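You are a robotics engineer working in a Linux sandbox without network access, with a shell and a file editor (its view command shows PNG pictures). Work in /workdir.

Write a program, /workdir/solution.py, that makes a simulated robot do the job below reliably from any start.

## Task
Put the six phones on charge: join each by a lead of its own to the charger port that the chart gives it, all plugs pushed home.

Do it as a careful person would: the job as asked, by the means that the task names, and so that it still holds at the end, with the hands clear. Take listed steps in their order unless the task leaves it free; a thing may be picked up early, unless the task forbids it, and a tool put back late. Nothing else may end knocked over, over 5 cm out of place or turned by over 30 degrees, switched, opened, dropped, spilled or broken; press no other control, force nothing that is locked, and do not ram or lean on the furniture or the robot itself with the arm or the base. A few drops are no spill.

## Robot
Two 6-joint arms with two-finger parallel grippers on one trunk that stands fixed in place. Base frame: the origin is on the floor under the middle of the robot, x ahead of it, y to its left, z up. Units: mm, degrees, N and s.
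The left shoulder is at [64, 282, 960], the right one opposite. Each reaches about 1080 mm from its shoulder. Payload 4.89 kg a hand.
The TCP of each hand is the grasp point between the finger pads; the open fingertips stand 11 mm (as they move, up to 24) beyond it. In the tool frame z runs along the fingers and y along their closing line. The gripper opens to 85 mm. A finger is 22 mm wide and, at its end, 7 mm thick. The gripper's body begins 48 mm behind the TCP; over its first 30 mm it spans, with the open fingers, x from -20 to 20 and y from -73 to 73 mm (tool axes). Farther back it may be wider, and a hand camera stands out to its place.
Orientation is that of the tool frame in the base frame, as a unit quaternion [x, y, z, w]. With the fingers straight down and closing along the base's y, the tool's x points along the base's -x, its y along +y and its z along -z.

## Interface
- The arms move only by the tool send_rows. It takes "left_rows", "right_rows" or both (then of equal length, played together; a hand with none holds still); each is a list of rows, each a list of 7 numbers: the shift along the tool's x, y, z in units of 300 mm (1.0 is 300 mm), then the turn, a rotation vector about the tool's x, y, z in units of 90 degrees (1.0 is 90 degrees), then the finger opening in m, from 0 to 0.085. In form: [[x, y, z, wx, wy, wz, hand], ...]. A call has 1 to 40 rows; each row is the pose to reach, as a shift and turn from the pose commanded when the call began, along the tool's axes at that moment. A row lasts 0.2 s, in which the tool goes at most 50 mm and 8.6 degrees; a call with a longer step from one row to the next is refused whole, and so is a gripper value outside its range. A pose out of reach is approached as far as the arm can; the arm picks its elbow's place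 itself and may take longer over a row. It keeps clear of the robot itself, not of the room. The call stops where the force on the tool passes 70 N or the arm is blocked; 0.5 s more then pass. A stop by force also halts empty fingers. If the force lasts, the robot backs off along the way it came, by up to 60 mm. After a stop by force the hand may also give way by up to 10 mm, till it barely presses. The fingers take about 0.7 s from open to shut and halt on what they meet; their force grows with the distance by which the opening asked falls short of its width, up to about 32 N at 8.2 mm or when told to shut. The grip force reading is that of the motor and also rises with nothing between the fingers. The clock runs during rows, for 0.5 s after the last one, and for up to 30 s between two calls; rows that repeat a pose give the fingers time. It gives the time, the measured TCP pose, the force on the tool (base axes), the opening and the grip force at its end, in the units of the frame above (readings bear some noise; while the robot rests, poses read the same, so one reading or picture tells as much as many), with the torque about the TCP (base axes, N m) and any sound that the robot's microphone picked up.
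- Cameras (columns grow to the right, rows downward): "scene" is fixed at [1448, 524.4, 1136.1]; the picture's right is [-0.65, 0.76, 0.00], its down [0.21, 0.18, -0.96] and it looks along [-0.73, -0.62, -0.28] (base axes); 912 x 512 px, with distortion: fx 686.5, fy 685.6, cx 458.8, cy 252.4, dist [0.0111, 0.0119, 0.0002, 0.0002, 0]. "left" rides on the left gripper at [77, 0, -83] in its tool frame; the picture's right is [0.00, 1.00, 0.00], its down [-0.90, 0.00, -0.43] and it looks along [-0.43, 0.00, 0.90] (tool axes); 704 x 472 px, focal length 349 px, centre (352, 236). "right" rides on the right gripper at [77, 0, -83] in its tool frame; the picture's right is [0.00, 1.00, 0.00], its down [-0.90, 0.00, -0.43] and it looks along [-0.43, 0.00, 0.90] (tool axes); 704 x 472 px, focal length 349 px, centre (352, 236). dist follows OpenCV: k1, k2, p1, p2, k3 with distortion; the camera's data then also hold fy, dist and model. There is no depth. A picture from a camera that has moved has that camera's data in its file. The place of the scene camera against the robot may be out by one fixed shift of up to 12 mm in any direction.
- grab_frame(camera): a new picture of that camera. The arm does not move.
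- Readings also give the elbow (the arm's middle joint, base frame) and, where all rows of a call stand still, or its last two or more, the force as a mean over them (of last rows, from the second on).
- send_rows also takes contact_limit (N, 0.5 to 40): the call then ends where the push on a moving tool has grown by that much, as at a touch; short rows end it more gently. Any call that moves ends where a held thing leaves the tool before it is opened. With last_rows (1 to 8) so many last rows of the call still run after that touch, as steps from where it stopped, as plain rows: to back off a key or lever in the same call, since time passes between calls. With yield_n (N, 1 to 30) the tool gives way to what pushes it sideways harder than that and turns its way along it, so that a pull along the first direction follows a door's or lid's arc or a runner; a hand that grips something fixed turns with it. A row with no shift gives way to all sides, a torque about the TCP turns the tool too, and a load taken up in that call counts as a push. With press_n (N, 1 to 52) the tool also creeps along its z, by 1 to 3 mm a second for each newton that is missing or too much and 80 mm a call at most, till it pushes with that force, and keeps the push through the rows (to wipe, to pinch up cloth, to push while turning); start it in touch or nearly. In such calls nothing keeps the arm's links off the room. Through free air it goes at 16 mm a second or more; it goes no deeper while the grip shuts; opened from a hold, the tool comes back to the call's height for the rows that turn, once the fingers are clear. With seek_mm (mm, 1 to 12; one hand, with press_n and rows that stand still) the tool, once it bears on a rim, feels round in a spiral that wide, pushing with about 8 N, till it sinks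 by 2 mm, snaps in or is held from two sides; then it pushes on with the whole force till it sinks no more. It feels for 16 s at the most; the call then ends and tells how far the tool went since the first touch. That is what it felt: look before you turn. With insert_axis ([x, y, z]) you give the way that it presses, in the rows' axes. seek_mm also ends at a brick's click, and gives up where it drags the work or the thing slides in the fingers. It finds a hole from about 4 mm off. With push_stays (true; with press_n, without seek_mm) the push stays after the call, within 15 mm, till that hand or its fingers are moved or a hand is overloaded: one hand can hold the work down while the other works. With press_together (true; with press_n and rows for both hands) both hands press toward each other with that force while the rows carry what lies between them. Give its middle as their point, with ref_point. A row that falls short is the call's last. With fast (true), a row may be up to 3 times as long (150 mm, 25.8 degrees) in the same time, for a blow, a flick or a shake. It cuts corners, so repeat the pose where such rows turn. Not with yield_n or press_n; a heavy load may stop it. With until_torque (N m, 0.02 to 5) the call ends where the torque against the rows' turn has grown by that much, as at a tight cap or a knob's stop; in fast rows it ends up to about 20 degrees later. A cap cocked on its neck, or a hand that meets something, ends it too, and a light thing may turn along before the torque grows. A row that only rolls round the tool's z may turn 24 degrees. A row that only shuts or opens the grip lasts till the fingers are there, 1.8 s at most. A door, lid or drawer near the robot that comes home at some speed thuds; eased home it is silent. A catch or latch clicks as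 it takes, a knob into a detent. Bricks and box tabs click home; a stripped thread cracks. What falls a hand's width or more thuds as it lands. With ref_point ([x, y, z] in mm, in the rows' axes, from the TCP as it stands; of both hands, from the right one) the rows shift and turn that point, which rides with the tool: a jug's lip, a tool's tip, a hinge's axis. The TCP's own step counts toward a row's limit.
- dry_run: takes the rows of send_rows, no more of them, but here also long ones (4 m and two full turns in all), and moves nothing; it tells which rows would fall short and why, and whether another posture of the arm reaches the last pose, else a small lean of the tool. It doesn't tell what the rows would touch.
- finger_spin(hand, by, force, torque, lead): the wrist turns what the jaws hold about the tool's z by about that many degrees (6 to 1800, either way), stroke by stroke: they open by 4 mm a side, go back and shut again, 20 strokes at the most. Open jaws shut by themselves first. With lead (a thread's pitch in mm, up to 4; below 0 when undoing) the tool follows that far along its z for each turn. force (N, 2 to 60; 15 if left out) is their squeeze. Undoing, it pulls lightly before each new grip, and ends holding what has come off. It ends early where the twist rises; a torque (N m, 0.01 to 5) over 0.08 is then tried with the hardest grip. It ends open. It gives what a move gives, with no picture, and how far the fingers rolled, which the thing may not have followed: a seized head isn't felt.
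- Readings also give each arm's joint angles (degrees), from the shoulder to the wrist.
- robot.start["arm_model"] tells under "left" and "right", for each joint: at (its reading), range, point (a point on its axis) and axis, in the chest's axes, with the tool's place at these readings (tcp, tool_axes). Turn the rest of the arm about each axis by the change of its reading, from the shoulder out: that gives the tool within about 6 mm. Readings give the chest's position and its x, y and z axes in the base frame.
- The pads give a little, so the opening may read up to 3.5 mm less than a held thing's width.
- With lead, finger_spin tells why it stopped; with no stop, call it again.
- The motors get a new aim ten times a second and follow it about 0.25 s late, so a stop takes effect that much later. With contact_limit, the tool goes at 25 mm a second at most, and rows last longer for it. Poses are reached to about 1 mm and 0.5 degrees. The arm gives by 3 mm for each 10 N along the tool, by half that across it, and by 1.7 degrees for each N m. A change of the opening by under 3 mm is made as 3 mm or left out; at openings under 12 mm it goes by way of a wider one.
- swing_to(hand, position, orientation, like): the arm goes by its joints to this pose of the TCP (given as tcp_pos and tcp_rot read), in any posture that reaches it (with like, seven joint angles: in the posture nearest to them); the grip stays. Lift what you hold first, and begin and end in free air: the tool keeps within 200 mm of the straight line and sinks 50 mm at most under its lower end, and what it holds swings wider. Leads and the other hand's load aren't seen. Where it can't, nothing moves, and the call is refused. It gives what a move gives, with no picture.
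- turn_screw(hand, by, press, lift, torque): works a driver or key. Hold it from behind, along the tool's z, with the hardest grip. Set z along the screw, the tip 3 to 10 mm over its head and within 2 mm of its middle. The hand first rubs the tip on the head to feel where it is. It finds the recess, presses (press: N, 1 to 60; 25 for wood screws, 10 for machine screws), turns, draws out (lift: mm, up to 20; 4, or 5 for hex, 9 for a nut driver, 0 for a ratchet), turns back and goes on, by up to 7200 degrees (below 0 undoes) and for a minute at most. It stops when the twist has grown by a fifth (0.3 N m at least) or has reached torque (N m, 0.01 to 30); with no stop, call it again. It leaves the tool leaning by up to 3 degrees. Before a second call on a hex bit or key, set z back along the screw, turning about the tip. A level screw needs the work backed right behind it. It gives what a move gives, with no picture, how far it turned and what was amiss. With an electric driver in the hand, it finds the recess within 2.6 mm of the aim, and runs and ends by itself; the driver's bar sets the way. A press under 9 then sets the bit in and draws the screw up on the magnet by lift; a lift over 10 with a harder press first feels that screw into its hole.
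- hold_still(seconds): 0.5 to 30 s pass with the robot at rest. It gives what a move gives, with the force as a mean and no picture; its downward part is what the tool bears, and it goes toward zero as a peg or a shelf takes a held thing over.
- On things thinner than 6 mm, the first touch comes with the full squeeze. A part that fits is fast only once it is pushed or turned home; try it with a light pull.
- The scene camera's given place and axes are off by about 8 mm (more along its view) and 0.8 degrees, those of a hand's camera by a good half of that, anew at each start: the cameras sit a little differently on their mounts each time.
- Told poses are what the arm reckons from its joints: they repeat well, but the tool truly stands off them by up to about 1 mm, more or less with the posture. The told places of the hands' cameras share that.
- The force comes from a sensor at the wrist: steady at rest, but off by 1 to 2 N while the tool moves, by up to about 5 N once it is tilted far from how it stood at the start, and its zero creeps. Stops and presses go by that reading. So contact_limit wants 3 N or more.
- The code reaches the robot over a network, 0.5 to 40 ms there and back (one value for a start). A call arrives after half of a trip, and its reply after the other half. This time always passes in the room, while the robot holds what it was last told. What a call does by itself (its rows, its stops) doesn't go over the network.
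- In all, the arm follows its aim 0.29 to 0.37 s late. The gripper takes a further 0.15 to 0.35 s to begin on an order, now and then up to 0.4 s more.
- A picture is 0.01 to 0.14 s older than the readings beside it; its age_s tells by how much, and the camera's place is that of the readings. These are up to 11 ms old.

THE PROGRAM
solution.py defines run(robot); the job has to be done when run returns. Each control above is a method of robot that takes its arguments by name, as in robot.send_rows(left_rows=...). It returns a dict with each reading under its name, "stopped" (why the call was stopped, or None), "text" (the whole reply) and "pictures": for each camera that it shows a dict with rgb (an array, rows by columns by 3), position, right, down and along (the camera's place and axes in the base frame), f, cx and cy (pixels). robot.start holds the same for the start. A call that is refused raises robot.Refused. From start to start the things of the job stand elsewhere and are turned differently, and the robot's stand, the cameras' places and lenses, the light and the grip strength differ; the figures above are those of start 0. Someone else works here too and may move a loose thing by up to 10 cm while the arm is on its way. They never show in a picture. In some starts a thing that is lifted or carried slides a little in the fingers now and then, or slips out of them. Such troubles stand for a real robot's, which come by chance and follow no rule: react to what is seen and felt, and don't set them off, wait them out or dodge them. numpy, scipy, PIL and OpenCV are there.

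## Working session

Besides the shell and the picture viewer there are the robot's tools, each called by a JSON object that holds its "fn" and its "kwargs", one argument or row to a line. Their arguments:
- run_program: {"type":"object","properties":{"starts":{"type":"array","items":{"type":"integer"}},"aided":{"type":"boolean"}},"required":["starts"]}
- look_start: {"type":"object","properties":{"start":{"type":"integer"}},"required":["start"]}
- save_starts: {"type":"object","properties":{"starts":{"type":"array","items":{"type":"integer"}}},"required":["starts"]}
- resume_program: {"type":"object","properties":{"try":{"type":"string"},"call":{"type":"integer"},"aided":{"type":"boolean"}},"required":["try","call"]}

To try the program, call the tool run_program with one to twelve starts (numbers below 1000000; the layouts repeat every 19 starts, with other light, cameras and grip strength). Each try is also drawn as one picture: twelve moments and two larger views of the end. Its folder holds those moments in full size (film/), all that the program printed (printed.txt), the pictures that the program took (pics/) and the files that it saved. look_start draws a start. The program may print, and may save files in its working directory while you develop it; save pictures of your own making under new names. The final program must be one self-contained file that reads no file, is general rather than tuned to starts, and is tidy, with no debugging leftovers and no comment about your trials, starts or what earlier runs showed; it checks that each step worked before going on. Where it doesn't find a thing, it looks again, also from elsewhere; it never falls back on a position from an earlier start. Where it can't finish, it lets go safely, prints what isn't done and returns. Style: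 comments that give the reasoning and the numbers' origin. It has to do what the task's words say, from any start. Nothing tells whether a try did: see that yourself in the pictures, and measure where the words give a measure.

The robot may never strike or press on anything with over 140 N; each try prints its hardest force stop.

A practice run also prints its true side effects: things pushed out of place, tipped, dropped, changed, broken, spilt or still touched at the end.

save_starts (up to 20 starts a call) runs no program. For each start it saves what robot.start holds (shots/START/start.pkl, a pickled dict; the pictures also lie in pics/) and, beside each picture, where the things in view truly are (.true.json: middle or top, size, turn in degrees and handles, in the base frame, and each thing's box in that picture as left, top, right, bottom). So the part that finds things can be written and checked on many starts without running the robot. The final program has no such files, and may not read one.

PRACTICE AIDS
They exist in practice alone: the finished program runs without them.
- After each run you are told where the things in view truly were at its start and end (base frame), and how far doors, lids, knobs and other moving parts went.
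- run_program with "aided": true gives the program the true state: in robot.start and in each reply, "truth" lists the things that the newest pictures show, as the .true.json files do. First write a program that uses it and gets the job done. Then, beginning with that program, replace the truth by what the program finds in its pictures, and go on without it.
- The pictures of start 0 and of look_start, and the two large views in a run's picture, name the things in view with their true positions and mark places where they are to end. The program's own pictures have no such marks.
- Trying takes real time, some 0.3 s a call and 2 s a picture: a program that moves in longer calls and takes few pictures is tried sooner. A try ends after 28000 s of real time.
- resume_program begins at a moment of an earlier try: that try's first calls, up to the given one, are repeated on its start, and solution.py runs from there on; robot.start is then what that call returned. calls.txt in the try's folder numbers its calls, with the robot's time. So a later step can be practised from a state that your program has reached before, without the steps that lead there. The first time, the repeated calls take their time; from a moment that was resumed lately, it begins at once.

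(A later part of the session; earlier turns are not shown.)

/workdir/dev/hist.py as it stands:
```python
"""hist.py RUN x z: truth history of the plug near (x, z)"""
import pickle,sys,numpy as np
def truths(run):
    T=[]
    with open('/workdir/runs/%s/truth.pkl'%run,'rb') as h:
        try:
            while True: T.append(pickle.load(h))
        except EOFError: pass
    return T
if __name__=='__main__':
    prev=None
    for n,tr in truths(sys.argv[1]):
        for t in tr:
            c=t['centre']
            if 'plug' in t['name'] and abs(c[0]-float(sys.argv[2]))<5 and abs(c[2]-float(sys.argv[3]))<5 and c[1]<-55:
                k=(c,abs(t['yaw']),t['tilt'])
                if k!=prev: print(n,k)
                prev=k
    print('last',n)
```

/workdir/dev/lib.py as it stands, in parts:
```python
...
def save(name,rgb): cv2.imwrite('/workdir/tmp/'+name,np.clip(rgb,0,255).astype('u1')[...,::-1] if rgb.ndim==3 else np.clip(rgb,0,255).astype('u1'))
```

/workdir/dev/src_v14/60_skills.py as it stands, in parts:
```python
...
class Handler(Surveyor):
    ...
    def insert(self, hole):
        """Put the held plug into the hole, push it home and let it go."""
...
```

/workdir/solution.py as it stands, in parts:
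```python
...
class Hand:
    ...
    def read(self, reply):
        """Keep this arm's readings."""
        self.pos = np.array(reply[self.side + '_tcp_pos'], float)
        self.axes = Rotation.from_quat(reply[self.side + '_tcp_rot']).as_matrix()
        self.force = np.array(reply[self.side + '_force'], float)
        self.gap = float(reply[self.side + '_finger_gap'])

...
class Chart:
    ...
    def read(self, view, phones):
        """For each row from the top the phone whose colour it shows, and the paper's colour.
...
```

{"fn": "run_program", "kwargs": {
  "starts": [3036,3037,3038,3039,3040,3041,3042,3043,3044,3045,3046,3047]
}}

```text
start 3036: the program ran to its end; ended at 758 s after 396 calls; force stops 0; side effects: none; picture: runs/051_start3036/film.png
truly, at the start (base frame, mm): white charging lead middle [964.0, 153.0, 742.0]; wide white plug middle [1011.0, 50.0, 744.0], turned -166.0 degrees; small white plug middle [974.0, 41.0, 743.0], turned -166.0 degrees; black charging lead middle [856.0, 134.0, 743.0]; wide black plug middle [908.0, 33.0, 744.0], turned -163.0 degrees; small black plug middle [872.0, 23.0, 743.0], turned -166.0 degrees; white charging lead middle [853.0, 73.0, 744.0]; wide white plug middle [874.0, -37.0, 744.0], turned 177.0 degrees; small white plug middle [836.0, -34.0, 743.0], turned 177.0 degrees; black charging lead middle [805.0, 103.0, 743.0]; wide black plug middle [792.0, -9.0, 744.0], turned 164.0 degrees; small black plug middle [755.0, 1.0, 743.0], turned 164.0 degrees; white charging lead middle [668.0, 97.0, 742.0]; wide white plug middle [696.0, -12.0, 744.0], turned -175.0 degrees; small white plug middle [659.0, -15.0, 743.0], turned -175.0 degrees; black charging lead middle [605.0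, 66.0, 742.0]
truly, at the end (base frame, mm): white charging lead middle [879.0, -5.0, 761.0]; wide white plug middle [915.0, -71.0, 766.0], turned 180.0 degrees; small white plug middle [912.0, -118.0, 809.0], turned 180.0 degrees; black charging lead middle [910.0, -17.0, 771.0]; wide black plug middle [819.0, -71.0, 766.0], turned 180.0 degrees; small black plug middle [990.0, -118.0, 809.0], turned -180.0 degrees; white charging lead middle [834.0, -8.0, 775.0]; wide white plug middle [867.0, -70.0, 766.0], turned 180.0 degrees; small white plug middle [757.0, -118.0, 809.0], turned 178.0 degrees; black charging lead middle [834.0, -9.0, 767.0]; wide black plug middle [771.0, -71.0, 766.0], turned 180.0 degrees; small black plug middle [833.0, -118.0, 809.0], turned -180.0 degrees; white charging lead middle [644.0, -3.0, 766.0]; wide white plug middle [675.0, -71.0, 766.0], turned 180.0 degrees; small white plug middle [678.0, -118.0, 809.0], turned 180.0 degrees; black charging lead middle [637.0, 4.0, 768.0]
All six phones are on charge.

start 3037: the program ran to its end; ended at 717 s after 376 calls; force stops 0; side effects: none; picture: runs/051_start3037/film.png
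truly, at the start (base frame, mm): white charging lead middle [992.0, 88.0, 742.0]; wide white plug middle [1018.0, -21.0, 744.0], turned -176.0 degrees; small white plug middle [981.0, -24.0, 743.0], turned -176.0 degrees; black charging lead middle [938.0, 75.0, 742.0]; wide black plug middle [947.0, -37.0, 744.0], turned 175.0 degrees; small black plug middle [909.0, -34.0, 743.0], turned 175.0 degrees; white charging lead middle [846.0, 119.0, 742.0]; wide white plug middle [869.0, 9.0, 744.0], turned -178.0 degrees; small white plug middle [831.0, 8.0, 743.0], turned -178.0 degrees; black charging lead middle [784.0, 136.0, 742.0]; wide black plug middle [794.0, 22.0, 744.0], turned -179.0 degrees; small black plug middle [757.0, 29.0, 743.0], turned 172.0 degrees; white charging lead middle [717.0, 104.0, 742.0]; wide white plug middle [714.0, -9.0, 744.0], turned 168.0 degrees; small white plug middle [677.0, -2.0, 743.0], turned 168.0 degrees; black charging lead middle [551.0, 79.0, 740.0]
truly, at the end (base frame, mm): white charging lead middle [918.0, 6.0, 767.0]; wide white plug middle [915.0, -71.0, 766.0], turned 180.0 degrees; small white plug middle [912.0, -118.0, 809.0], turned 180.0 degrees; black charging lead middle [909.0, -19.0, 773.0]; wide black plug middle [819.0, -71.0, 766.0], turned 180.0 degrees; small black plug middle [990.0, -118.0, 809.0], turned -180.0 degrees; white charging lead middle [804.0, -4.0, 766.0]; wide white plug middle [867.0, -71.0, 766.0], turned 180.0 degrees; small white plug middle [757.0, -118.0, 809.0], turned 179.0 degrees; black charging lead middle [835.0, -5.0, 770.0]; wide black plug middle [771.0, -71.0, 766.0], turned 180.0 degrees; small black plug middle [833.0, -118.0, 809.0], turned -180.0 degrees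; white charging lead middle [646.0, -2.0, 767.0]; wide white plug middle [675.0, -71.0, 766.0], turned 180.0 degrees; small white plug middle [678.0, -118.0, 809.0], turned 180.0 degrees; black charging lead middle [637.0, 5.0, 767.0]
All six phones are on charge.

start 3038: the program ran to its end; ended at 706 s after 386 calls; force stops 0; side effects: none; picture: runs/051_start3038/film.png
truly, at the start (base frame, mm): white charging lead middle [1032.0, 120.0, 742.0]; wide white plug middle [996.0, 13.0, 744.0], turned 152.0 degrees; small white plug middle [963.0, 31.0, 743.0], turned 152.0 degrees; black charging lead middle [857.0, 129.0, 742.0]; wide black plug middle [874.0, 17.0, 744.0], turned 179.0 degrees; small black plug middle [836.0, 18.0, 743.0], turned 179.0 degrees; white charging lead middle [926.0, 70.0, 742.0]; wide white plug middle [926.0, -42.0, 744.0], turned 170.0 degrees; small white plug middle [888.0, -36.0, 743.0], turned 170.0 degrees; black charging lead middle [736.0, 107.0, 742.0]; wide black plug middle [776.0, 1.0, 744.0], turned -169.0 degrees; small black plug middle [739.0, -6.0, 743.0], turned -169.0 degrees; white charging lead middle [680.0, 101.0, 742.0]; wide white plug middle [696.0, -10.0, 744.0], turned 178.0 degrees; small white plug middle [658.0, -9.0, 743.0], turned 178.0 degrees; black charging lead middle [571.0, 24.0, 742.0]
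truly, at the end (base frame, mm): white charging lead middle [973.0, -41.0, 763.0]; wide white plug middle [915.0, -71.0, 766.0], turned 180.0 degrees; small white plug middle [912.0, -118.0, 808.0], turned 180.0 degrees; black charging lead middle [803.0, -5.0, 765.0]; wide black plug middle [867.0, -71.0, 766.0], turned 180.0 degrees; small black plug middle [757.0, -118.0, 809.0], turned 179.0 degrees; white charging lead middle [918.0, -15.0, 769.0]; wide white plug middle [819.0, -71.0, 766.0], turned 180.0 degrees; small white plug middle [990.0, -118.0, 809.0], turned 180.0 degrees; black charging lead middle [835.0, -5.0, 769.0]; wide black plug middle [771.0, -71.0, 766.0], turned 180.0 degrees; small black plug middle [834.0, -118.0, 809.0], turned 180.0 degrees; white charging lead middle [633.0, -7.0, 771.0]; wide white plug middle [675.0, -71.0, 766.0], turned 180.0 degrees; small white plug middle [678.0, -118.0, 809.0], turned 180.0 degrees; black charging lead middle [639.0, 4.0, 765.0]
All six phones are on charge.

start 3039: the program ran to its end; ended at 970 s after 486 calls; force stops 1, the hardest at 70 N; side effects: none; picture: runs/051_start3039/film.png
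truly, at the start (base frame, mm): white charging lead middle [1017.0, 58.0, 742.0]; wide white plug middle [1036.0, -53.0, 744.0], turned 180.0 degrees; small white plug middle [997.0, -53.0, 743.0], turned 180.0 degrees; black charging lead middle [848.0, 143.0, 744.0]; wide black plug middle [911.0, 51.0, 744.0], turned -163.0 degrees; small black plug middle [878.0, 34.0, 743.0], turned -160.0 degrees; white charging lead middle [821.0, 131.0, 743.0]; wide white plug middle [832.0, 19.0, 744.0], turned 176.0 degrees; small white plug middle [794.0, 21.0, 743.0], turned 176.0 degrees; black charging lead middle [741.0, 81.0, 742.0]; wide black plug middle [768.0, -28.0, 744.0], turned -175.0 degrees; small black plug middle [731.0, -31.0, 743.0], turned -175.0 degrees; white charging lead middle [687.0, 98.0, 743.0]; wide white plug middle [696.0, -16.0, 744.0], turned 175.0 degrees; small white plug middle [658.0, -10.0, 743.0], turned 173.0 degrees; black charging lead middle [653.0, 163.0, 742.0]
truly, at the end (base frame, mm): white charging lead middle [891.0, 4.0, 773.0]; wide white plug middle [915.0, -71.0, 766.0], turned 180.0 degrees; small white plug middle [913.0, -118.0, 809.0], turned 179.0 degrees; black charging lead middle [901.0, -18.0, 788.0]; wide black plug middle [819.0, -71.0, 766.0], turned 180.0 degrees; small black plug middle [990.0, -118.0, 809.0], turned -180.0 degrees; white charging lead middle [844.0, -21.0, 782.0]; wide white plug middle [867.0, -70.0, 766.0], turned 180.0 degrees; small white plug middle [757.0, -118.0, 809.0], turned 179.0 degrees; black charging lead middle [833.0, 0.0, 776.0]; wide black plug middle [771.0, -71.0, 766.0], turned 180.0 degrees; small black plug middle [834.0, -118.0, 809.0], turned -180.0 degrees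; white charging lead middle [650.0, 0.0, 766.0]; wide white plug middle [675.0, -71.0, 766.0], turned 180.0 degrees; small white plug middle [678.0, -118.0, 809.0], turned 180.0 degrees; black charging lead middle [640.0, 5.0, 767.0]
All six phones are on charge.

start 3040: the program ran to its end; ended at 1930 s after 932 calls; force stops 1, the hardest at 70 N; side effects: none; picture: runs/051_start3040/film.png
truly, at the start (base frame, mm): white charging lead middle [959.0, 71.0, 743.0]; wide white plug middle [1016.0, -26.0, 744.0], turned -160.0 degrees; small white plug middle [985.0, -38.0, 743.0], turned -156.0 degrees; black charging lead middle [918.0, 75.0, 743.0]; wide black plug middle [933.0, -40.0, 744.0], turned -174.0 degrees; small black plug middle [888.0, -30.0, 743.0], turned 176.0 degrees; white charging lead middle [819.0, 74.0, 743.0]; wide white plug middle [851.0, -33.0, 744.0], turned -174.0 degrees; small white plug middle [817.0, -38.0, 743.0], turned -178.0 degrees; black charging lead middle [786.0, 133.0, 743.0]; wide black plug middle [790.0, 19.0, 745.0], turned 170.0 degrees; small black plug middle [754.0, 27.0, 743.0], turned 171.0 degrees; white charging lead middle [724.0, 67.0, 742.0]; wide white plug middle [737.0, -45.0, 744.0], turned 177.0 degrees; small white plug middle [699.0, -43.0, 743.0], turned 177.0 degrees; black charging lead middle [669.0, 177.0, 741.0]
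truly, at the end (base frame, mm): white charging lead middle [857.0, -35.0, 774.0]; wide white plug middle [915.0, -71.0, 766.0], turned 0.0 degrees; small white plug middle [911.0, -118.0, 809.0], turned -180.0 degrees; black charging lead middle [904.0, -32.0, 787.0]; wide black plug middle [819.0, -70.0, 766.0], turned -180.0 degrees; small black plug middle [990.0, -118.0, 809.0], turned 180.0 degrees; white charging lead middle [797.0, -7.0, 760.0]; wide white plug middle [867.0, -70.0, 766.0], turned 179.0 degrees; small white plug middle [757.0, -118.0, 809.0], turned 179.0 degrees; black charging lead middle [837.0, -5.0, 766.0]; wide black plug middle [771.0, -71.0, 766.0], turned -180.0 degrees; small black plug middle [834.0, -118.0, 809.0], turned 180.0 degrees; white charging lead middle [621.0, -25.0, 764.0]; wide white plug middle [675.0, -71.0, 766.0], turned -180.0 degrees; small white plug middle [678.0, -118.0, 809.0], turned 180.0 degrees; black charging lead middle [647.0, -12.0, 768.0]
All six phones are on charge.

start 3041: the program ran to its end; ended at 676 s after 350 calls; force stops 0; side effects: none; picture: runs/051_start3041/film.png
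truly, at the start (base frame, mm): white charging lead middle [968.0, 90.0, 743.0]; wide white plug middle [1025.0, -8.0, 744.0], turned -162.0 degrees; small white plug middle [982.0, -22.0, 743.0], turned -164.0 degrees; black charging lead middle [977.0, 25.0, 743.0]; wide black plug middle [981.0, -89.0, 744.0], turned 170.0 degrees; small black plug middle [944.0, -81.0, 743.0], turned 179.0 degrees; white charging lead middle [866.0, 73.0, 743.0]; wide white plug middle [854.0, -34.0, 744.0], turned 161.0 degrees; small white plug middle [809.0, -30.0, 743.0], turned 152.0 degrees; black charging lead middle [838.0, 22.0, 742.0]; wide black plug middle [798.0, -77.0, 744.0], turned 147.0 degrees; small black plug middle [761.0, -66.0, 743.0], turned 151.0 degrees; white charging lead middle [689.0, 49.0, 742.0]; wide white plug middle [719.0, -60.0, 744.0], turned -174.0 degrees; small white plug middle [681.0, -63.0, 743.0], turned -174.0 degrees; black charging lead middle [613.0, 19.0, 742.0]
truly, at the end (base frame, mm): white charging lead middle [909.0, -51.0, 779.0]; wide white plug middle [915.0, -120.0, 766.0], turned 180.0 degrees; small white plug middle [912.0, -168.0, 809.0], turned 180.0 degrees; black charging lead middle [906.0, -63.0, 780.0]; wide black plug middle [819.0, -121.0, 766.0], turned 180.0 degrees; small black plug middle [990.0, -168.0, 809.0], turned -180.0 degrees; white charging lead middle [785.0, -62.0, 760.0]; wide white plug middle [867.0, -120.0, 766.0], turned -178.0 degrees; small white plug middle [757.0, -168.0, 809.0], turned 179.0 degrees; black charging lead middle [834.0, -56.0, 763.0]; wide black plug middle [771.0, -121.0, 766.0], turned -180.0 degrees; small black plug middle [833.0, -168.0, 809.0], turned -180.0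 degrees; white charging lead middle [646.0, -53.0, 766.0]; wide white plug middle [675.0, -121.0, 766.0], turned 180.0 degrees; small white plug middle [678.0, -168.0, 809.0], turned 180.0 degrees; black charging lead middle [638.0, -45.0, 767.0]
All six phones are on charge.

start 3042: the program ran to its end; ended at 627 s after 327 calls; force stops 0; side effects: none; picture: runs/051_start3042/film.png
truly, at the start (base frame, mm): white charging lead middle [1011.0, 48.0, 742.0]; wide white plug middle [1017.0, -64.0, 744.0], turned 173.0 degrees; small white plug middle [980.0, -60.0, 743.0], turned 173.0 degrees; black charging lead middle [830.0, 67.0, 742.0]; wide black plug middle [912.0, -10.0, 744.0], turned -143.0 degrees; small black plug middle [882.0, -33.0, 743.0], turned -143.0 degrees; white charging lead middle [857.0, 26.0, 745.0]; wide white plug middle [862.0, -85.0, 744.0], turned 173.0 degrees; small white plug middle [824.0, -80.0, 743.0], turned 173.0 degrees; black charging lead middle [778.0, 78.0, 743.0]; wide black plug middle [772.0, -35.0, 744.0], turned 168.0 degrees; small black plug middle [735.0, -27.0, 743.0], turned 168.0 degrees; white charging lead middle [681.0, 23.0, 742.0]; wide white plug middle [706.0, -87.0, 744.0], turned -177.0 degrees; small white plug middle [668.0, -89.0, 743.0], turned -177.0 degrees; black charging lead middle [592.0, 49.0, 742.0]
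truly, at the end (base frame, mm): white charging lead middle [880.0, -48.0, 775.0]; wide white plug middle [915.0, -121.0, 766.0], turned 180.0 degrees; small white plug middle [912.0, -168.0, 809.0], turned 179.0 degrees; black charging lead middle [894.0, -73.0, 783.0]; wide black plug middle [819.0, -121.0, 766.0], turned 180.0 degrees; small black plug middle [989.0, -168.0, 809.0], turned -180.0 degrees; white charging lead middle [814.0, -50.0, 766.0]; wide white plug middle [867.0, -120.0, 766.0], turned 180.0 degrees; small white plug middle [757.0, -168.0, 809.0], turned 179.0 degrees; black charging lead middle [831.0, -49.0, 774.0]; wide black plug middle [771.0, -121.0, 766.0], turned 180.0 degrees; small black plug middle [833.0, -168.0, 809.0], turned -180.0 degrees; white charging lead middle [647.0, -52.0, 766.0]; wide white plug middle [675.0, -121.0, 766.0], turned 180.0 degrees; small white plug middle [678.0, -168.0, 809.0], turned 180.0 degrees; black charging lead middle [638.0, -45.0, 767.0]
All six phones are on charge.

start 3043: the program ran to its end; ended at 678 s after 357 calls; force stops 0; side effects: none; picture: runs/051_start3043/film.png
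truly, at the start (base frame, mm): white charging lead middle [967.0, 76.0, 743.0]; wide white plug middle [1035.0, -13.0, 744.0], turned -155.0 degrees; small white plug middle [1001.0, -32.0, 743.0], turned -153.0 degrees; black charging lead middle [953.0, 125.0, 743.0]; wide black plug middle [927.0, 4.0, 744.0], turned 158.0 degrees; small black plug middle [891.0, 45.0, 743.0], turned 167.0 degrees; white charging lead middle [830.0, 113.0, 742.0]; wide white plug middle [845.0, 1.0, 744.0], turned 178.0 degrees; small white plug middle [807.0, 3.0, 743.0], turned 178.0 degrees; black charging lead middle [737.0, 84.0, 742.0]; wide black plug middle [773.0, -23.0, 744.0], turned -171.0 degrees; small black plug middle [736.0, -28.0, 743.0], turned -171.0 degrees; white charging lead middle [669.0, 100.0, 742.0]; wide white plug middle [700.0, -8.0, 744.0], turned -174.0 degrees; small white plug middle [662.0, -12.0, 743.0], turned -174.0 degrees; black charging lead middle [570.0, 140.0, 741.0]
truly, at the end (base frame, mm): white charging lead middle [914.0, 4.0, 763.0]; wide white plug middle [915.0, -71.0, 766.0], turned 180.0 degrees; small white plug middle [912.0, -118.0, 809.0], turned 180.0 degrees; black charging lead middle [912.0, -17.0, 770.0]; wide black plug middle [819.0, -71.0, 766.0], turned 180.0 degrees; small black plug middle [990.0, -118.0, 808.0], turned -180.0 degrees; white charging lead middle [801.0, -5.0, 764.0]; wide white plug middle [867.0, -71.0, 766.0], turned 180.0 degrees; small white plug middle [757.0, -118.0, 809.0], turned 179.0 degrees; black charging lead middle [836.0, -5.0, 769.0]; wide black plug middle [771.0, -71.0, 766.0], turned 180.0 degrees; small black plug middle [833.0, -118.0, 809.0], turned -180.0 degrees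; white charging lead middle [627.0, -13.0, 769.0]; wide white plug middle [675.0, -71.0, 766.0], turned -180.0 degrees; small white plug middle [678.0, -118.0, 809.0], turned 180.0 degrees; black charging lead middle [641.0, 5.0, 765.0]
All six phones are on charge.

start 3044: the program ran to its end; ended at 634 s after 332 calls; force stops 0; side effects: none; picture: runs/051_start3044/film.png
truly, at the start (base frame, mm): white charging lead middle [1032.0, -73.0, 742.0]; wide white plug middle [1059.0, -183.0, 744.0], turned -176.0 degrees; small white plug middle [1021.0, -185.0, 743.0], turned -176.0 degrees; black charging lead middle [953.0, 16.0, 742.0]; wide black plug middle [909.0, -88.0, 744.0], turned 147.0 degrees; small black plug middle [877.0, -67.0, 743.0], turned 147.0 degrees; white charging lead middle [805.0, -17.0, 742.0]; wide white plug middle [847.0, -119.0, 744.0], turned -171.0 degrees; small white plug middle [814.0, -132.0, 743.0], turned -172.0 degrees; black charging lead middle [763.0, -13.0, 743.0]; wide black plug middle [767.0, -127.0, 744.0], turned 178.0 degrees; small black plug middle [732.0, -118.0, 743.0], turned 169.0 degrees; white charging lead middle [688.0, -25.0, 742.0]; wide white plug middle [690.0, -138.0, 744.0], turned 172.0 degrees; small white plug middle [653.0, -132.0, 743.0], turned 172.0 degrees; black charging lead middle [563.0, 26.0, 742.0]
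truly, at the end (base frame, mm): white charging lead middle [926.0, -96.0, 767.0]; wide white plug middle [915.0, -170.0, 766.0], turned 179.0 degrees; small white plug middle [913.0, -218.0, 809.0], turned 178.0 degrees; black charging lead middle [912.0, -115.0, 773.0]; wide black plug middle [819.0, -171.0, 766.0], turned 180.0 degrees; small black plug middle [989.0, -218.0, 809.0], turned -180.0 degrees; white charging lead middle [802.0, -105.0, 765.0]; wide white plug middle [867.0, -171.0, 766.0], turned 180.0 degrees; small white plug middle [757.0, -218.0, 809.0], turned 179.0 degrees; black charging lead middle [835.0, -105.0, 769.0]; wide black plug middle [771.0, -171.0, 766.0], turned -180.0 degrees; small black plug middle [833.0, -218.0, 809.0], turned -180.0 degrees; white charging lead middle [623.0, -118.0, 770.0]; wide white plug middle [675.0, -171.0, 766.0], turned 180.0 degrees; small white plug middle [678.0, -218.0, 809.0], turned 180.0 degrees; black charging lead middle [641.0, -95.0, 765.0]
All six phones are on charge.

start 3045: the program ran to its end; ended at 854 s after 450 calls; force stops 0; side effects: none; picture: runs/051_start3045/film.png
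truly, at the start (base frame, mm): white charging lead middle [947.0, 153.0, 742.0]; wide white plug middle [958.0, 41.0, 744.0], turned 176.0 degrees; small white plug middle [920.0, 44.0, 743.0], turned 176.0 degrees; black charging lead middle [876.0, 76.0, 746.0]; wide black plug middle [937.0, -16.0, 744.0], turned -156.0 degrees; small black plug middle [903.0, -31.0, 743.0], turned -156.0 degrees; white charging lead middle [869.0, 92.0, 742.0]; wide white plug middle [863.0, -20.0, 744.0], turned 167.0 degrees; small white plug middle [826.0, -12.0, 743.0], turned 167.0 degrees; black charging lead middle [742.0, 102.0, 743.0]; wide black plug middle [777.0, -10.0, 744.0], turned -167.0 degrees; small black plug middle [739.0, -4.0, 743.0], turned -168.0 degrees; white charging lead middle [690.0, 122.0, 742.0]; wide white plug middle [691.0, 19.0, 744.0], turned 164.0 degrees; small white plug middle [657.0, 6.0, 743.0], turned 172.0 degrees; black charging lead middle [607.0, 77.0, 742.0]
truly, at the end (base frame, mm): white charging lead middle [884.0, -3.0, 764.0]; wide white plug middle [915.0, -71.0, 766.0], turned 180.0 degrees; small white plug middle [912.0, -118.0, 809.0], turned 180.0 degrees; black charging lead middle [903.0, -27.0, 774.0]; wide black plug middle [819.0, -71.0, 766.0], turned 180.0 degrees; small black plug middle [990.0, -118.0, 809.0], turned -180.0 degrees; white charging lead middle [796.0, -6.0, 763.0]; wide white plug middle [867.0, -70.0, 766.0], turned -180.0 degrees; small white plug middle [757.0, -118.0, 809.0], turned 178.0 degrees; black charging lead middle [758.0, -19.0, 766.0]; wide black plug middle [771.0, -71.0, 766.0], turned 180.0 degrees; small black plug middle [833.0, -118.0, 809.0], turned -180.0 degrees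; white charging lead middle [692.0, -48.0, 765.0]; wide white plug middle [675.0, -71.0, 766.0], turned 180.0 degrees; small white plug middle [678.0, -118.0, 809.0], turned -179.0 degrees; black charging lead middle [641.0, 6.0, 766.0]
All six phones are on charge.

start 3046: the program ran to its end; ended at 646 s after 342 calls; force stops 0; side effects: none; picture: runs/051_start3046/film.png
truly, at the start (base frame, mm): white charging lead middle [935.0, 124.0, 741.0]; wide white plug middle [956.0, 13.0, 744.0], turned -179.0 degrees; small white plug middle [918.0, 13.0, 743.0], turned -179.0 degrees; black charging lead middle [939.0, 30.0, 743.0]; wide black plug middle [946.0, -81.0, 744.0], turned 176.0 degrees; small black plug middle [908.0, -78.0, 743.0], turned 176.0 degrees; white charging lead middle [827.0, 74.0, 742.0]; wide white plug middle [836.0, -39.0, 744.0], turned 175.0 degrees; small white plug middle [798.0, -35.0, 743.0], turned 175.0 degrees; black charging lead middle [752.0, 21.0, 742.0]; wide black plug middle [782.0, -88.0, 744.0], turned -175.0 degrees; small black plug middle [744.0, -91.0, 743.0], turned -175.0 degrees; white charging lead middle [667.0, 73.0, 742.0]; wide white plug middle [713.0, -33.0, 744.0], turned -164.0 degrees; small white plug middle [674.0, -36.0, 743.0], turned -169.0 degrees; black charging lead middle [603.0, 123.0, 742.0]
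truly, at the end (base frame, mm): white charging lead middle [869.0, -63.0, 761.0]; wide white plug middle [915.0, -121.0, 766.0], turned 180.0 degrees; small white plug middle [911.0, -168.0, 809.0], turned -180.0 degrees; black charging lead middle [917.0, -69.0, 769.0]; wide black plug middle [819.0, -121.0, 766.0], turned 180.0 degrees; small black plug middle [990.0, -168.0, 809.0], turned -180.0 degrees; white charging lead middle [796.0, -58.0, 763.0]; wide white plug middle [867.0, -121.0, 766.0], turned -180.0 degrees; small white plug middle [757.0, -168.0, 809.0], turned 179.0 degrees; black charging lead middle [833.0, -54.0, 768.0]; wide black plug middle [771.0, -121.0, 766.0], turned 180.0 degrees; small black plug middle [833.0, -168.0, 809.0], turned 180.0 degrees; white charging lead middle [623.0, -69.0, 765.0]; wide white plug middle [675.0, -120.0, 766.0], turned 180.0 degrees; small white plug middle [677.0, -168.0, 809.0], turned -180.0 degrees; black charging lead middle [640.0, -44.0, 766.0]
All six phones are on charge.

start 3047: the program ran to its end; ended at 650 s after 336 calls; force stops 0; side effects: none; picture: runs/051_start3047/film.png
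truly, at the start (base frame, mm): white charging lead middle [1023.0, 164.0, 742.0]; wide white plug middle [992.0, 55.0, 744.0], turned 154.0 degrees; small white plug middle [958.0, 72.0, 743.0], turned 154.0 degrees; black charging lead middle [912.0, 112.0, 742.0]; wide black plug middle [940.0, 2.0, 744.0], turned -175.0 degrees; small black plug middle [902.0, -1.0, 743.0], turned -175.0 degrees; white charging lead middle [853.0, 97.0, 742.0]; wide white plug middle [866.0, -15.0, 744.0], turned 177.0 degrees; small white plug middle [828.0, -13.0, 743.0], turned 177.0 degrees; black charging lead middle [739.0, 81.0, 742.0]; wide black plug middle [782.0, -24.0, 744.0], turned -168.0 degrees; small black plug middle [745.0, -32.0, 743.0], turned -168.0 degrees; white charging lead middle [656.0, 129.0, 742.0]; wide white plug middle [690.0, 21.0, 744.0], turned -172.0 degrees; small white plug middle [652.0, 16.0, 743.0], turned -172.0 degrees; black charging lead middle [593.0, 97.0, 742.0]
truly, at the end (base frame, mm): white charging lead middle [963.0, -27.0, 761.0]; wide white plug middle [915.0, -70.0, 766.0], turned 180.0 degrees; small white plug middle [912.0, -118.0, 809.0], turned 180.0 degrees; black charging lead middle [918.0, -16.0, 769.0]; wide black plug middle [819.0, -71.0, 766.0], turned 180.0 degrees; small black plug middle [990.0, -118.0, 809.0], turned 180.0 degrees; white charging lead middle [796.0, -8.0, 762.0]; wide white plug middle [867.0, -71.0, 766.0], turned -180.0 degrees; small white plug middle [756.0, -118.0, 809.0], turned 180.0 degrees; black charging lead middle [767.0, -19.0, 762.0]; wide black plug middle [771.0, -71.0, 766.0], turned 180.0 degrees; small black plug middle [833.0, -118.0, 809.0], turned -180.0 degrees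; white charging lead middle [646.0, -2.0, 766.0]; wide white plug middle [675.0, -71.0, 766.0], turned 180.0 degrees; small white plug middle [678.0, -118.0, 809.0], turned 180.0 degrees; black charging lead middle [637.0, 5.0, 767.0]
All six phones are on charge.
```

```bash
cd /workdir; cat tmp/t18.py; cat tmp/t26.py; cat tmp/t19.py; grep -v "send_rows$\|grab_frame$" runs/051_start3039/calls.txt runs/051_start3040/calls.txt | head; cat runs/051_start3039/printed.txt
```

```text
"""collect inspection pictures -> tmp/insp.pkl"""
exec(open('/workdir/tmp/t6.py').read().split("if __name__")[0])
from hist import truths as all_truths
from multiprocessing import Pool
LOG[0]=open('/dev/null','w')
def one(run):
    out=[]
    files=sorted(glob.glob('/workdir/runs/%s/pics/*_right.png'%run),key=lambda f:int(f.split('/')[-1].split('_')[0]))
    if os.path.exists('/workdir/runs/%s/log.txt'%run):
        L=open('/workdir/runs/%s/log.txt'%run).read().splitlines(); pics=[]; T=all_truths(run)
        states=[int(l.split()[2]) for l in L if l.startswith('-- state')]
        if not states: return []
        j=job_at(run,states[-1])
        for i,l in enumerate(L):
            if l.startswith('  picture'): pics.append(int(l.split()[1]))
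            if l.startswith('inspect') and not L[i-1].startswith('inspect'):
                tr=[t for n,ts in T if n in pics[-7:] for t in ts if 'plug' in t['name']]
                out.append(dict(run=run,files=[pic(run,c) for c in pics[-7:]],mount=j.mount.copy(),station=(j.station.origin,j.station.heading),holes=[(h.kind.name,h.place) for h in j.holes],truth=tr))
    else:
        files=[f for f in files if not f.endswith('000_right.png')]
        r=R(); r.start=start; r.Refused=ValueError; j=Job(r); j.feel_height=lambda:None
        vs=[load(f,j.mount) for f in files[:9]]; vs=vs[:8] if j.place_station(vs[0]) else vs[1:]; j.place_station(vs[0]); j.look_around=lambda s:[vs[2]]
        j.measure(vs[0],vs[1:])
        out.append(dict(run=run,files=files[-7:],mount=j.mount.copy(),station=(j.station.origin,j.station.heading),holes=[(h.kind.name,h.place) for h in j.holes],truth=[]))
    return out
import os
runs=sorted(os.path.basename(d) for d in glob.glob('/workdir/runs/0[34]*') if os.path.basename(d)[:3] in sys.argv[1:])
cv2.setNumThreads(1)
with Pool(4) as p: D=sum(p.map(one,runs),[])
pickle.dump(D,open('/workdir/tmp/insp.pkl','wb')); print(len(D),[d['run'] for d in D])
exec(open('/workdir/tmp/t19.py').read().split("if __name__=='__main__':\n    rows")[0])
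from multiprocessing import Pool
cv2.setNumThreads(1)
def one(i):
    its=list(items(D[i])); br=[]
    for st,kind,place,vs,t in its:
        g=grid(place+kind.height/2*UP,st.across,st.ahead,np.arange(-3,3,.5),np.arange(4,18,.5))
        br.append(np.median(vs[0].sample(g)))
    B=np.array(br).reshape(2,6); W=(B>(B.max(1,keepdims=True)+B.min(1,keepdims=True))/2.3).ravel()
    return [stands_out(Plug(kind,place,st.heading,W[k],1.0),vs[:3],st) for k,(st,kind,place,vs,t) in enumerate(its)],W
with Pool(4) as p: R=p.map(one,range(len(D)))
print(' '*11+'teal  pink  white yell  blue  red   p6    p5    p4    p3    p2    p1')
for d,(a,W) in zip(D,R):
    a=np.array(a); r=a-np.repeat(np.median(a.reshape(2,6),1),6)
    print(d['run'][4:].ljust(10),' '.join('%4.1f%s'%(r[k],'bw'[int(W[k])]) for k in range(12)), np.median(a.reshape(2,6),1).round(1))
"""rectified crops of seated plugs"""
exec(open('/workdir/tmp/t6.py').read().split("if __name__")[0])
D=pickle.load(open('/workdir/tmp/insp.pkl','rb'))
def items(d):
    st=Station(*d['station']); views=[load(f,d['mount']) for f in d['files']]
    for name,place in sorted(d['holes'],key=lambda h:(h[0],h[1][0])):
        kind=WIDE if name=='wide' else SMALL
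        vs=sorted(views,key=lambda v:abs(st.local(v.pos)[0]-st.local(place)[0]))
        tr=[t for t in d['truth'] if np.linalg.norm(np.array(t['centre'])-place-7*st.ahead)<7]
        out=tr and ((tr[-1]['centre'][1]+25)%50-25+(21 if kind is WIDE else 18))
        yield st,kind,place,vs,(out,tr[-1]['yaw'],tr[-1]['tilt']) if tr else None
if __name__=='__main__':
    rows=[]
    for i in map(int,sys.argv[1:]):
        row=[]
        for st,kind,place,vs,t in items(D[i]):
            g=grid(place+kind.height/2*UP,st.across,st.ahead,np.arange(-14,14,.25),np.arange(40,-20,-.25))
            im=np.ascontiguousarray(vs[0].sample(g).clip(0,255).astype(np.uint8))
            for b in (0,kind.length): cv2.line(im,(0,int((40-b)*4)),(12,int((40-b)*4)),(255,0,0),1)
            row.append(im)
        rows.append(np.hstack(row)); print(D[i]['run'])
    save('m.png',np.vstack(rows))
All six phones are on charge.
```

```bash
cd /workdir; python - <<'E'
import sys,glob
sys.path.insert(0,'/workdir/dev')
from PIL import Image, ImageDraw
ims=[]
for s in range(3036,3048):
    im=Image.open('/workdir/runs/051_start%d/film.png'%s).convert('RGB').crop((661,600,1258,900)); ImageDraw.Draw(im).text((5,280),str(s),fill='yellow'); ims.append(im)
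W,H=ims[0].size; M=Image.new('RGB',(3*W,4*H))
for i,im in enumerate(ims): M.paste(im,((i%3)*W,(i//3)*H))
M.save('/workdir/tmp/m1.png')
E
```

```text
(no output)
```

View /workdir/tmp/m1.png

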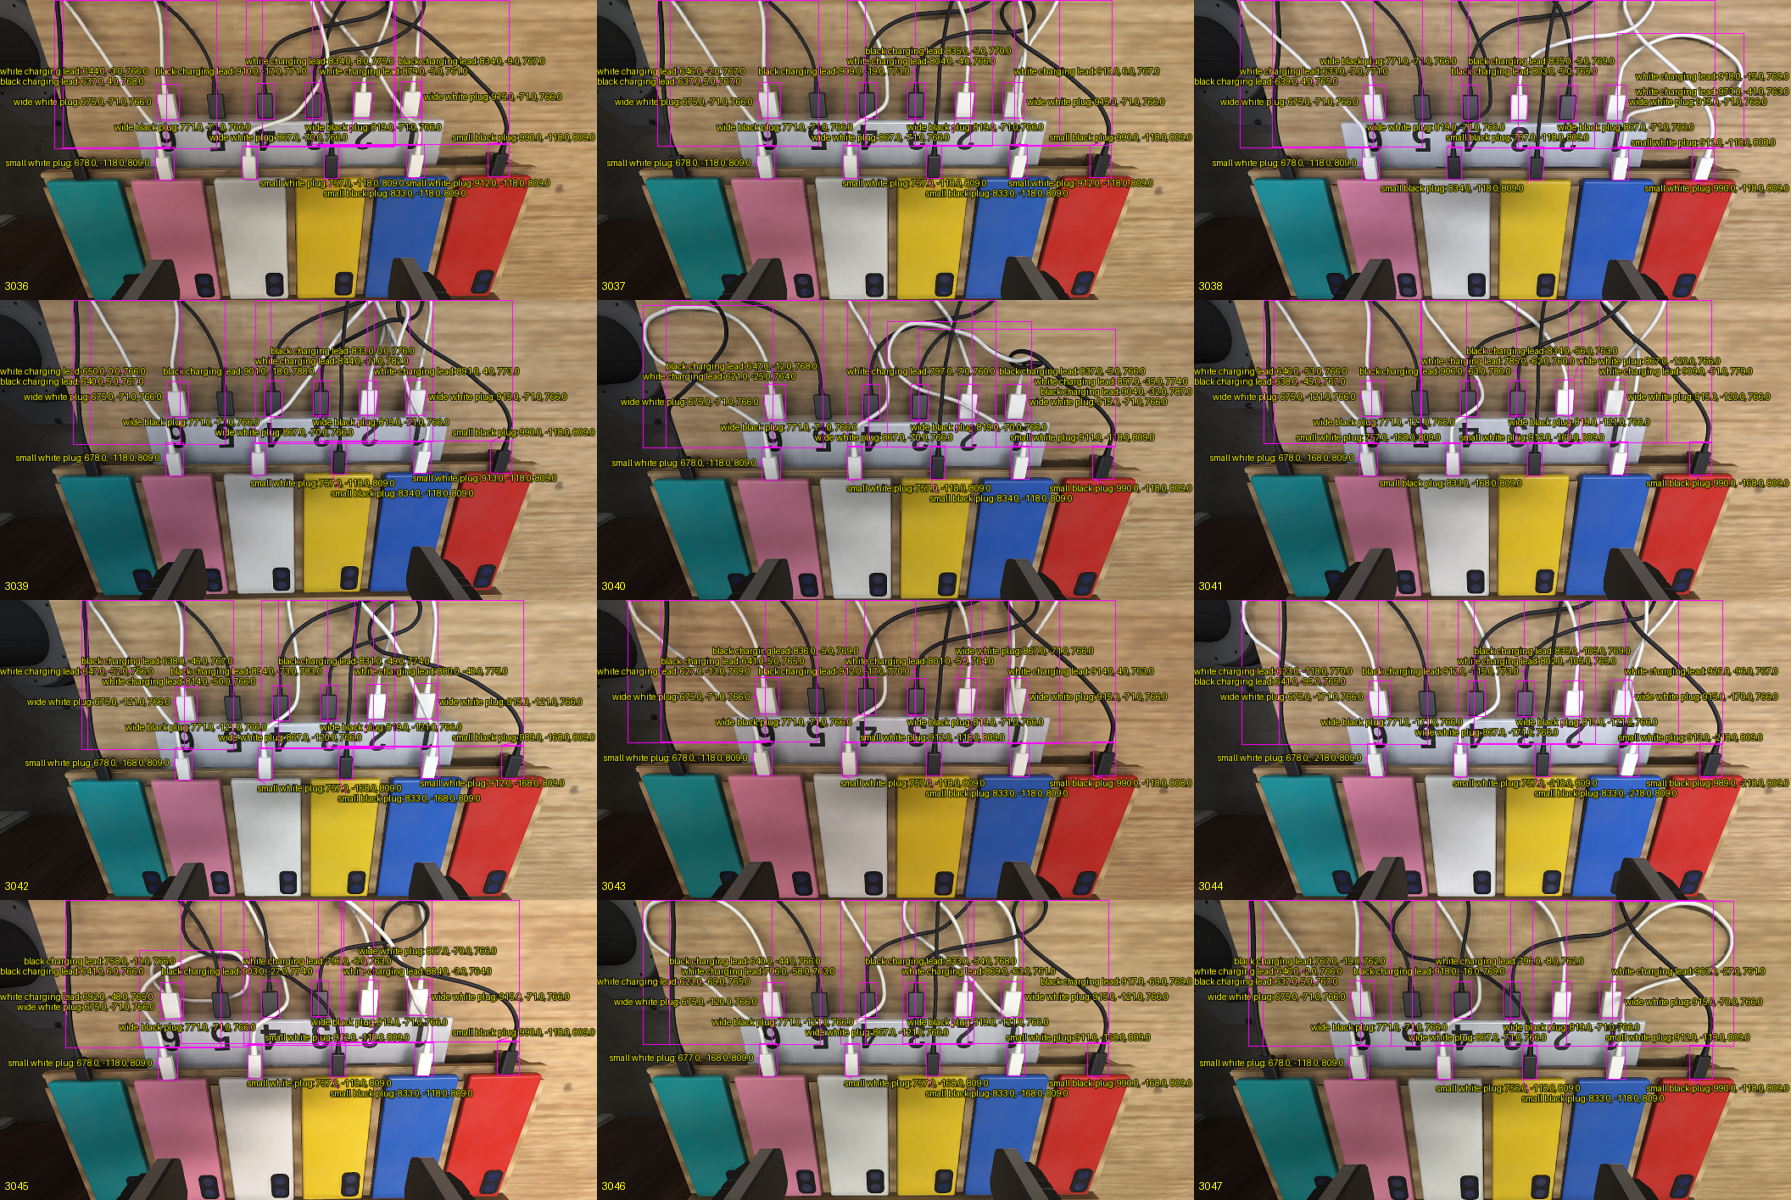

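```bash
cd /workdir && cmp solution.py tmp/final_v14.py && echo same && wc -l solution.py && cat tmp/t18.py && echo ------- && cat tmp/t26.py && echo ------ && cat tmp/t19.py
```

```text
same
2378 solution.py
"""collect inspection pictures -> tmp/insp.pkl"""
exec(open('/workdir/tmp/t6.py').read().split("if __name__")[0])
from hist import truths as all_truths
from multiprocessing import Pool
LOG[0]=open('/dev/null','w')
def one(run):
    out=[]
    files=sorted(glob.glob('/workdir/runs/%s/pics/*_right.png'%run),key=lambda f:int(f.split('/')[-1].split('_')[0]))
    if os.path.exists('/workdir/runs/%s/log.txt'%run):
        L=open('/workdir/runs/%s/log.txt'%run).read().splitlines(); pics=[]; T=all_truths(run)
        states=[int(l.split()[2]) for l in L if l.startswith('-- state')]
        if not states: return []
        j=job_at(run,states[-1])
        for i,l in enumerate(L):
            if l.startswith('  picture'): pics.append(int(l.split()[1]))
            if l.startswith('inspect') and not L[i-1].startswith('inspect'):
                tr=[t for n,ts in T if n in pics[-7:] for t in ts if 'plug' in t['name']]
                out.append(dict(run=run,files=[pic(run,c) for c in pics[-7:]],mount=j.mount.copy(),station=(j.station.origin,j.station.heading),holes=[(h.kind.name,h.place) for h in j.holes],truth=tr))
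    else:
        files=[f for f in files if not f.endswith('000_right.png')]
        r=R(); r.start=start; r.Refused=ValueError; j=Job(r); j.feel_height=lambda:None
        vs=[load(f,j.mount) for f in files[:9]]; vs=vs[:8] if j.place_station(vs[0]) else vs[1:]; j.place_station(vs[0]); j.look_around=lambda s:[vs[2]]
        j.measure(vs[0],vs[1:])
        out.append(dict(run=run,files=files[-7:],mount=j.mount.copy(),station=(j.station.origin,j.station.heading),holes=[(h.kind.name,h.place) for h in j.holes],truth=[]))
    return out
import os
runs=sorted(os.path.basename(d) for d in glob.glob('/workdir/runs/0[34]*') if os.path.basename(d)[:3] in sys.argv[1:])
cv2.setNumThreads(1)
with Pool(4) as p: D=sum(p.map(one,runs),[])
pickle.dump(D,open('/workdir/tmp/insp.pkl','wb')); print(len(D),[d['run'] for d in D])
-------
exec(open('/workdir/tmp/t19.py').read().split("if __name__=='__main__':\n    rows")[0])
from multiprocessing import Pool
cv2.setNumThreads(1)
def one(i):
    its=list(items(D[i])); br=[]
    for st,kind,place,vs,t in its:
        g=grid(place+kind.height/2*UP,st.across,st.ahead,np.arange(-3,3,.5),np.arange(4,18,.5))
        br.append(np.median(vs[0].sample(g)))
    B=np.array(br).reshape(2,6); W=(B>(B.max(1,keepdims=True)+B.min(1,keepdims=True))/2.3).ravel()
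    return [stands_out(Plug(kind,place,st.heading,W[k],1.0),vs[:3],st) for k,(st,kind,place,vs,t) in enumerate(its)],W
with Pool(4) as p: R=p.map(one,range(len(D)))
print(' '*11+'teal  pink  white yell  blue  red   p6    p5    p4    p3    p2    p1')
for d,(a,W) in zip(D,R):
    a=np.array(a); r=a-np.repeat(np.median(a.reshape(2,6),1),6)
    print(d['run'][4:].ljust(10),' '.join('%4.1f%s'%(r[k],'bw'[int(W[k])]) for k in range(12)), np.median(a.reshape(2,6),1).round(1))
------
"""rectified crops of seated plugs"""
exec(open('/workdir/tmp/t6.py').read().split("if __name__")[0])
D=pickle.load(open('/workdir/tmp/insp.pkl','rb'))
def items(d):
    st=Station(*d['station']); views=[load(f,d['mount']) for f in d['files']]
    for name,place in sorted(d['holes'],key=lambda h:(h[0],h[1][0])):
        kind=WIDE if name=='wide' else SMALL
        vs=sorted(views,key=lambda v:abs(st.local(v.pos)[0]-st.local(place)[0]))
        tr=[t for t in d['truth'] if np.linalg.norm(np.array(t['centre'])-place-7*st.ahead)<7]
        out=tr and ((tr[-1]['centre'][1]+25)%50-25+(21 if kind is WIDE else 18))
        yield st,kind,place,vs,(out,tr[-1]['yaw'],tr[-1]['tilt']) if tr else None
if __name__=='__main__':
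    rows=[]
    for i in map(int,sys.argv[1:]):
        row=[]
        for st,kind,place,vs,t in items(D[i]):
            g=grid(place+kind.height/2*UP,st.across,st.ahead,np.arange(-14,14,.25),np.arange(40,-20,-.25))
            im=np.ascontiguousarray(vs[0].sample(g).clip(0,255).astype(np.uint8))
            for b in (0,kind.length): cv2.line(im,(0,int((40-b)*4)),(12,int((40-b)*4)),(255,0,0),1)
            row.append(im)
        rows.append(np.hstack(row)); print(D[i]['run'])
    save('m.png',np.vstack(rows))
```

```bash
cd /workdir && ls && ls tries 2>/dev/null | tail -20
```

```text
__pycache__
dev
pics
runs
shots
solution.py
src
start0
tmp
```

```bash
cd /workdir && sed -i 's/0\[34\]\*/0[345]*/' tmp/t18.py; timeout 500 python tmp/t18.py 051; timeout 300 python tmp/t26.py
```

```text
12 ['051_start3036', '051_start3037', '051_start3038', '051_start3039', '051_start3040', '051_start3041', '051_start3042', '051_start3043', '051_start3044', '051_start3045', '051_start3046', '051_start3047']
           teal  pink  white yell  blue  red   p6    p5    p4    p3    p2    p1
start3036  -0.2b -0.3w  0.2w  0.6b -0.2w  0.5b  0.0w -0.0b -0.0b  0.2b  0.0w -0.0w [ 1.6 -0.6]
start3037  -0.0b -0.2w  0.5w  0.8b  0.0w -0.3b -0.1w  0.1b  0.0b  0.0b -0.1w -0.0w [ 1.2 -0.7]
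start3038  -0.2b -0.1w -0.3b  0.1b  0.1w  0.2w -0.0w -0.2b -0.0b  0.1w  0.1b  0.0w [ 1.6 -0.6]
start3039  -0.6b -0.2w  0.1w  0.7b -0.1w  0.2b  0.0w -0.0b  0.1b -0.0b -0.1w  0.0w [ 1.5 -0.7]
start3040  -0.5b  0.2w  0.5w -0.3b  0.2w -0.2b  0.0w -0.2b  0.0b  0.0b -0.0w -0.3w [ 1.6 -0.4]
start3041  -0.0b  0.0w  0.4w  0.2b -0.1w -0.1b -0.2w  0.0b -0.0b  0.0b  0.4w -0.0w [ 1.4 -0.6]
start3042   0.1b -0.5w -0.1w  0.7b -0.3w  0.4b  0.1w -0.1b -0.1b -0.2b  0.1w  0.1w [ 1.6 -0.7]
start3043  -0.1b -0.0w  0.0w  0.3b -0.1w  0.3b  0.1w -0.0b  0.0b -0.0b  0.0w -0.0w [ 1.5 -0.6]
start3044   0.0b -0.4w -0.0w  0.2b -0.1w  0.4b  0.0w  0.0b -0.0b -0.0b -0.0w  0.5w [ 1.6 -0.6]
start3045  -0.0b -0.8w  0.0w  0.3b -0.6w  0.4b -0.0w  0.0b  0.1b  0.1b -0.0w -0.2w [ 1.7 -0.7]
start3046  -0.5b -0.1w  0.3w  0.1b -0.1w  0.3b  0.1w  0.0b -0.1b -0.1b  0.0w -0.0w [ 1.6 -0.6]
start3047   0.0b -0.3w -0.0w  0.2b -0.4w  0.1b -0.0w  0.0b -0.0b -0.0b  0.1w  0.0w [ 1.6 -0.6]
```

```bash
cd /workdir && grep -nEi "open\(|pickle|imwrite|imread|truth|debug|start ?[0-9]{2,}|trial|earlier run" solution.py; echo "---prints"; grep -n "print(" solution.py; echo "---imports"; grep -nE "^(import|from) " solution.py; python -c "import ast;ast.parse(open('solution.py').read());print('ok')"; for d in runs/051_*; do echo "$d: $(tr '\n' '|' < $d/printed.txt | cut -c1-200)"; done
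```

```text
279:    def misses(trial, chosen):
281:        mount[:] = trial
364:    Each picture is laid onto trial faces.  Only on the true one do they all show, at the same
740:            trial = rough.moved(0, turn, rough.tilt)
741:            places = grid(trial.front, direction(trial.heading - 90), trial.axis, columns, rows)
899:    trials = []
901:        trial = Plug(kind, plug.front, plug.heading + turn, plug.white, 0.0, tilt)
902:        across = direction(trial.heading - 90)
904:            sight, sharpness = trial.middle - view.pos, 0
907:                places = grid(trial.front, across, trial.axis, columns, rows)
913:            trial.score += sharpness.max() / len(views)
914:        trials.append(trial)
916:    return max(trials, key=lambda trial: trial.score * (1 - abs(trial.tilt) / 300))
---prints
2376:            print('Stopped:', failure)
2378:    print('Not done: ' + '; '.join(missing) if missing else 'All six phones are on charge.')
---imports
16:import contextlib
17:import functools
18:import itertools
20:import cv2
21:import numpy as np
22:from scipy.optimize import least_squares, linear_sum_assignment
23:from scipy.spatial.transform import Rotation
ok
runs/051_start3036: All six phones are on charge.|
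runs/051_start3037: All six phones are on charge.|
runs/051_start3038: All six phones are on charge.|
runs/051_start3039: All six phones are on charge.|
runs/051_start3040: All six phones are on charge.|
runs/051_start3041: All six phones are on charge.|
runs/051_start3042: All six phones are on charge.|
runs/051_start3043: All six phones are on charge.|
runs/051_start3044: All six phones are on charge.|
runs/051_start3045: All six phones are on charge.|
runs/051_start3046: All six phones are on charge.|
runs/051_start3047: All six phones are on charge.|
```

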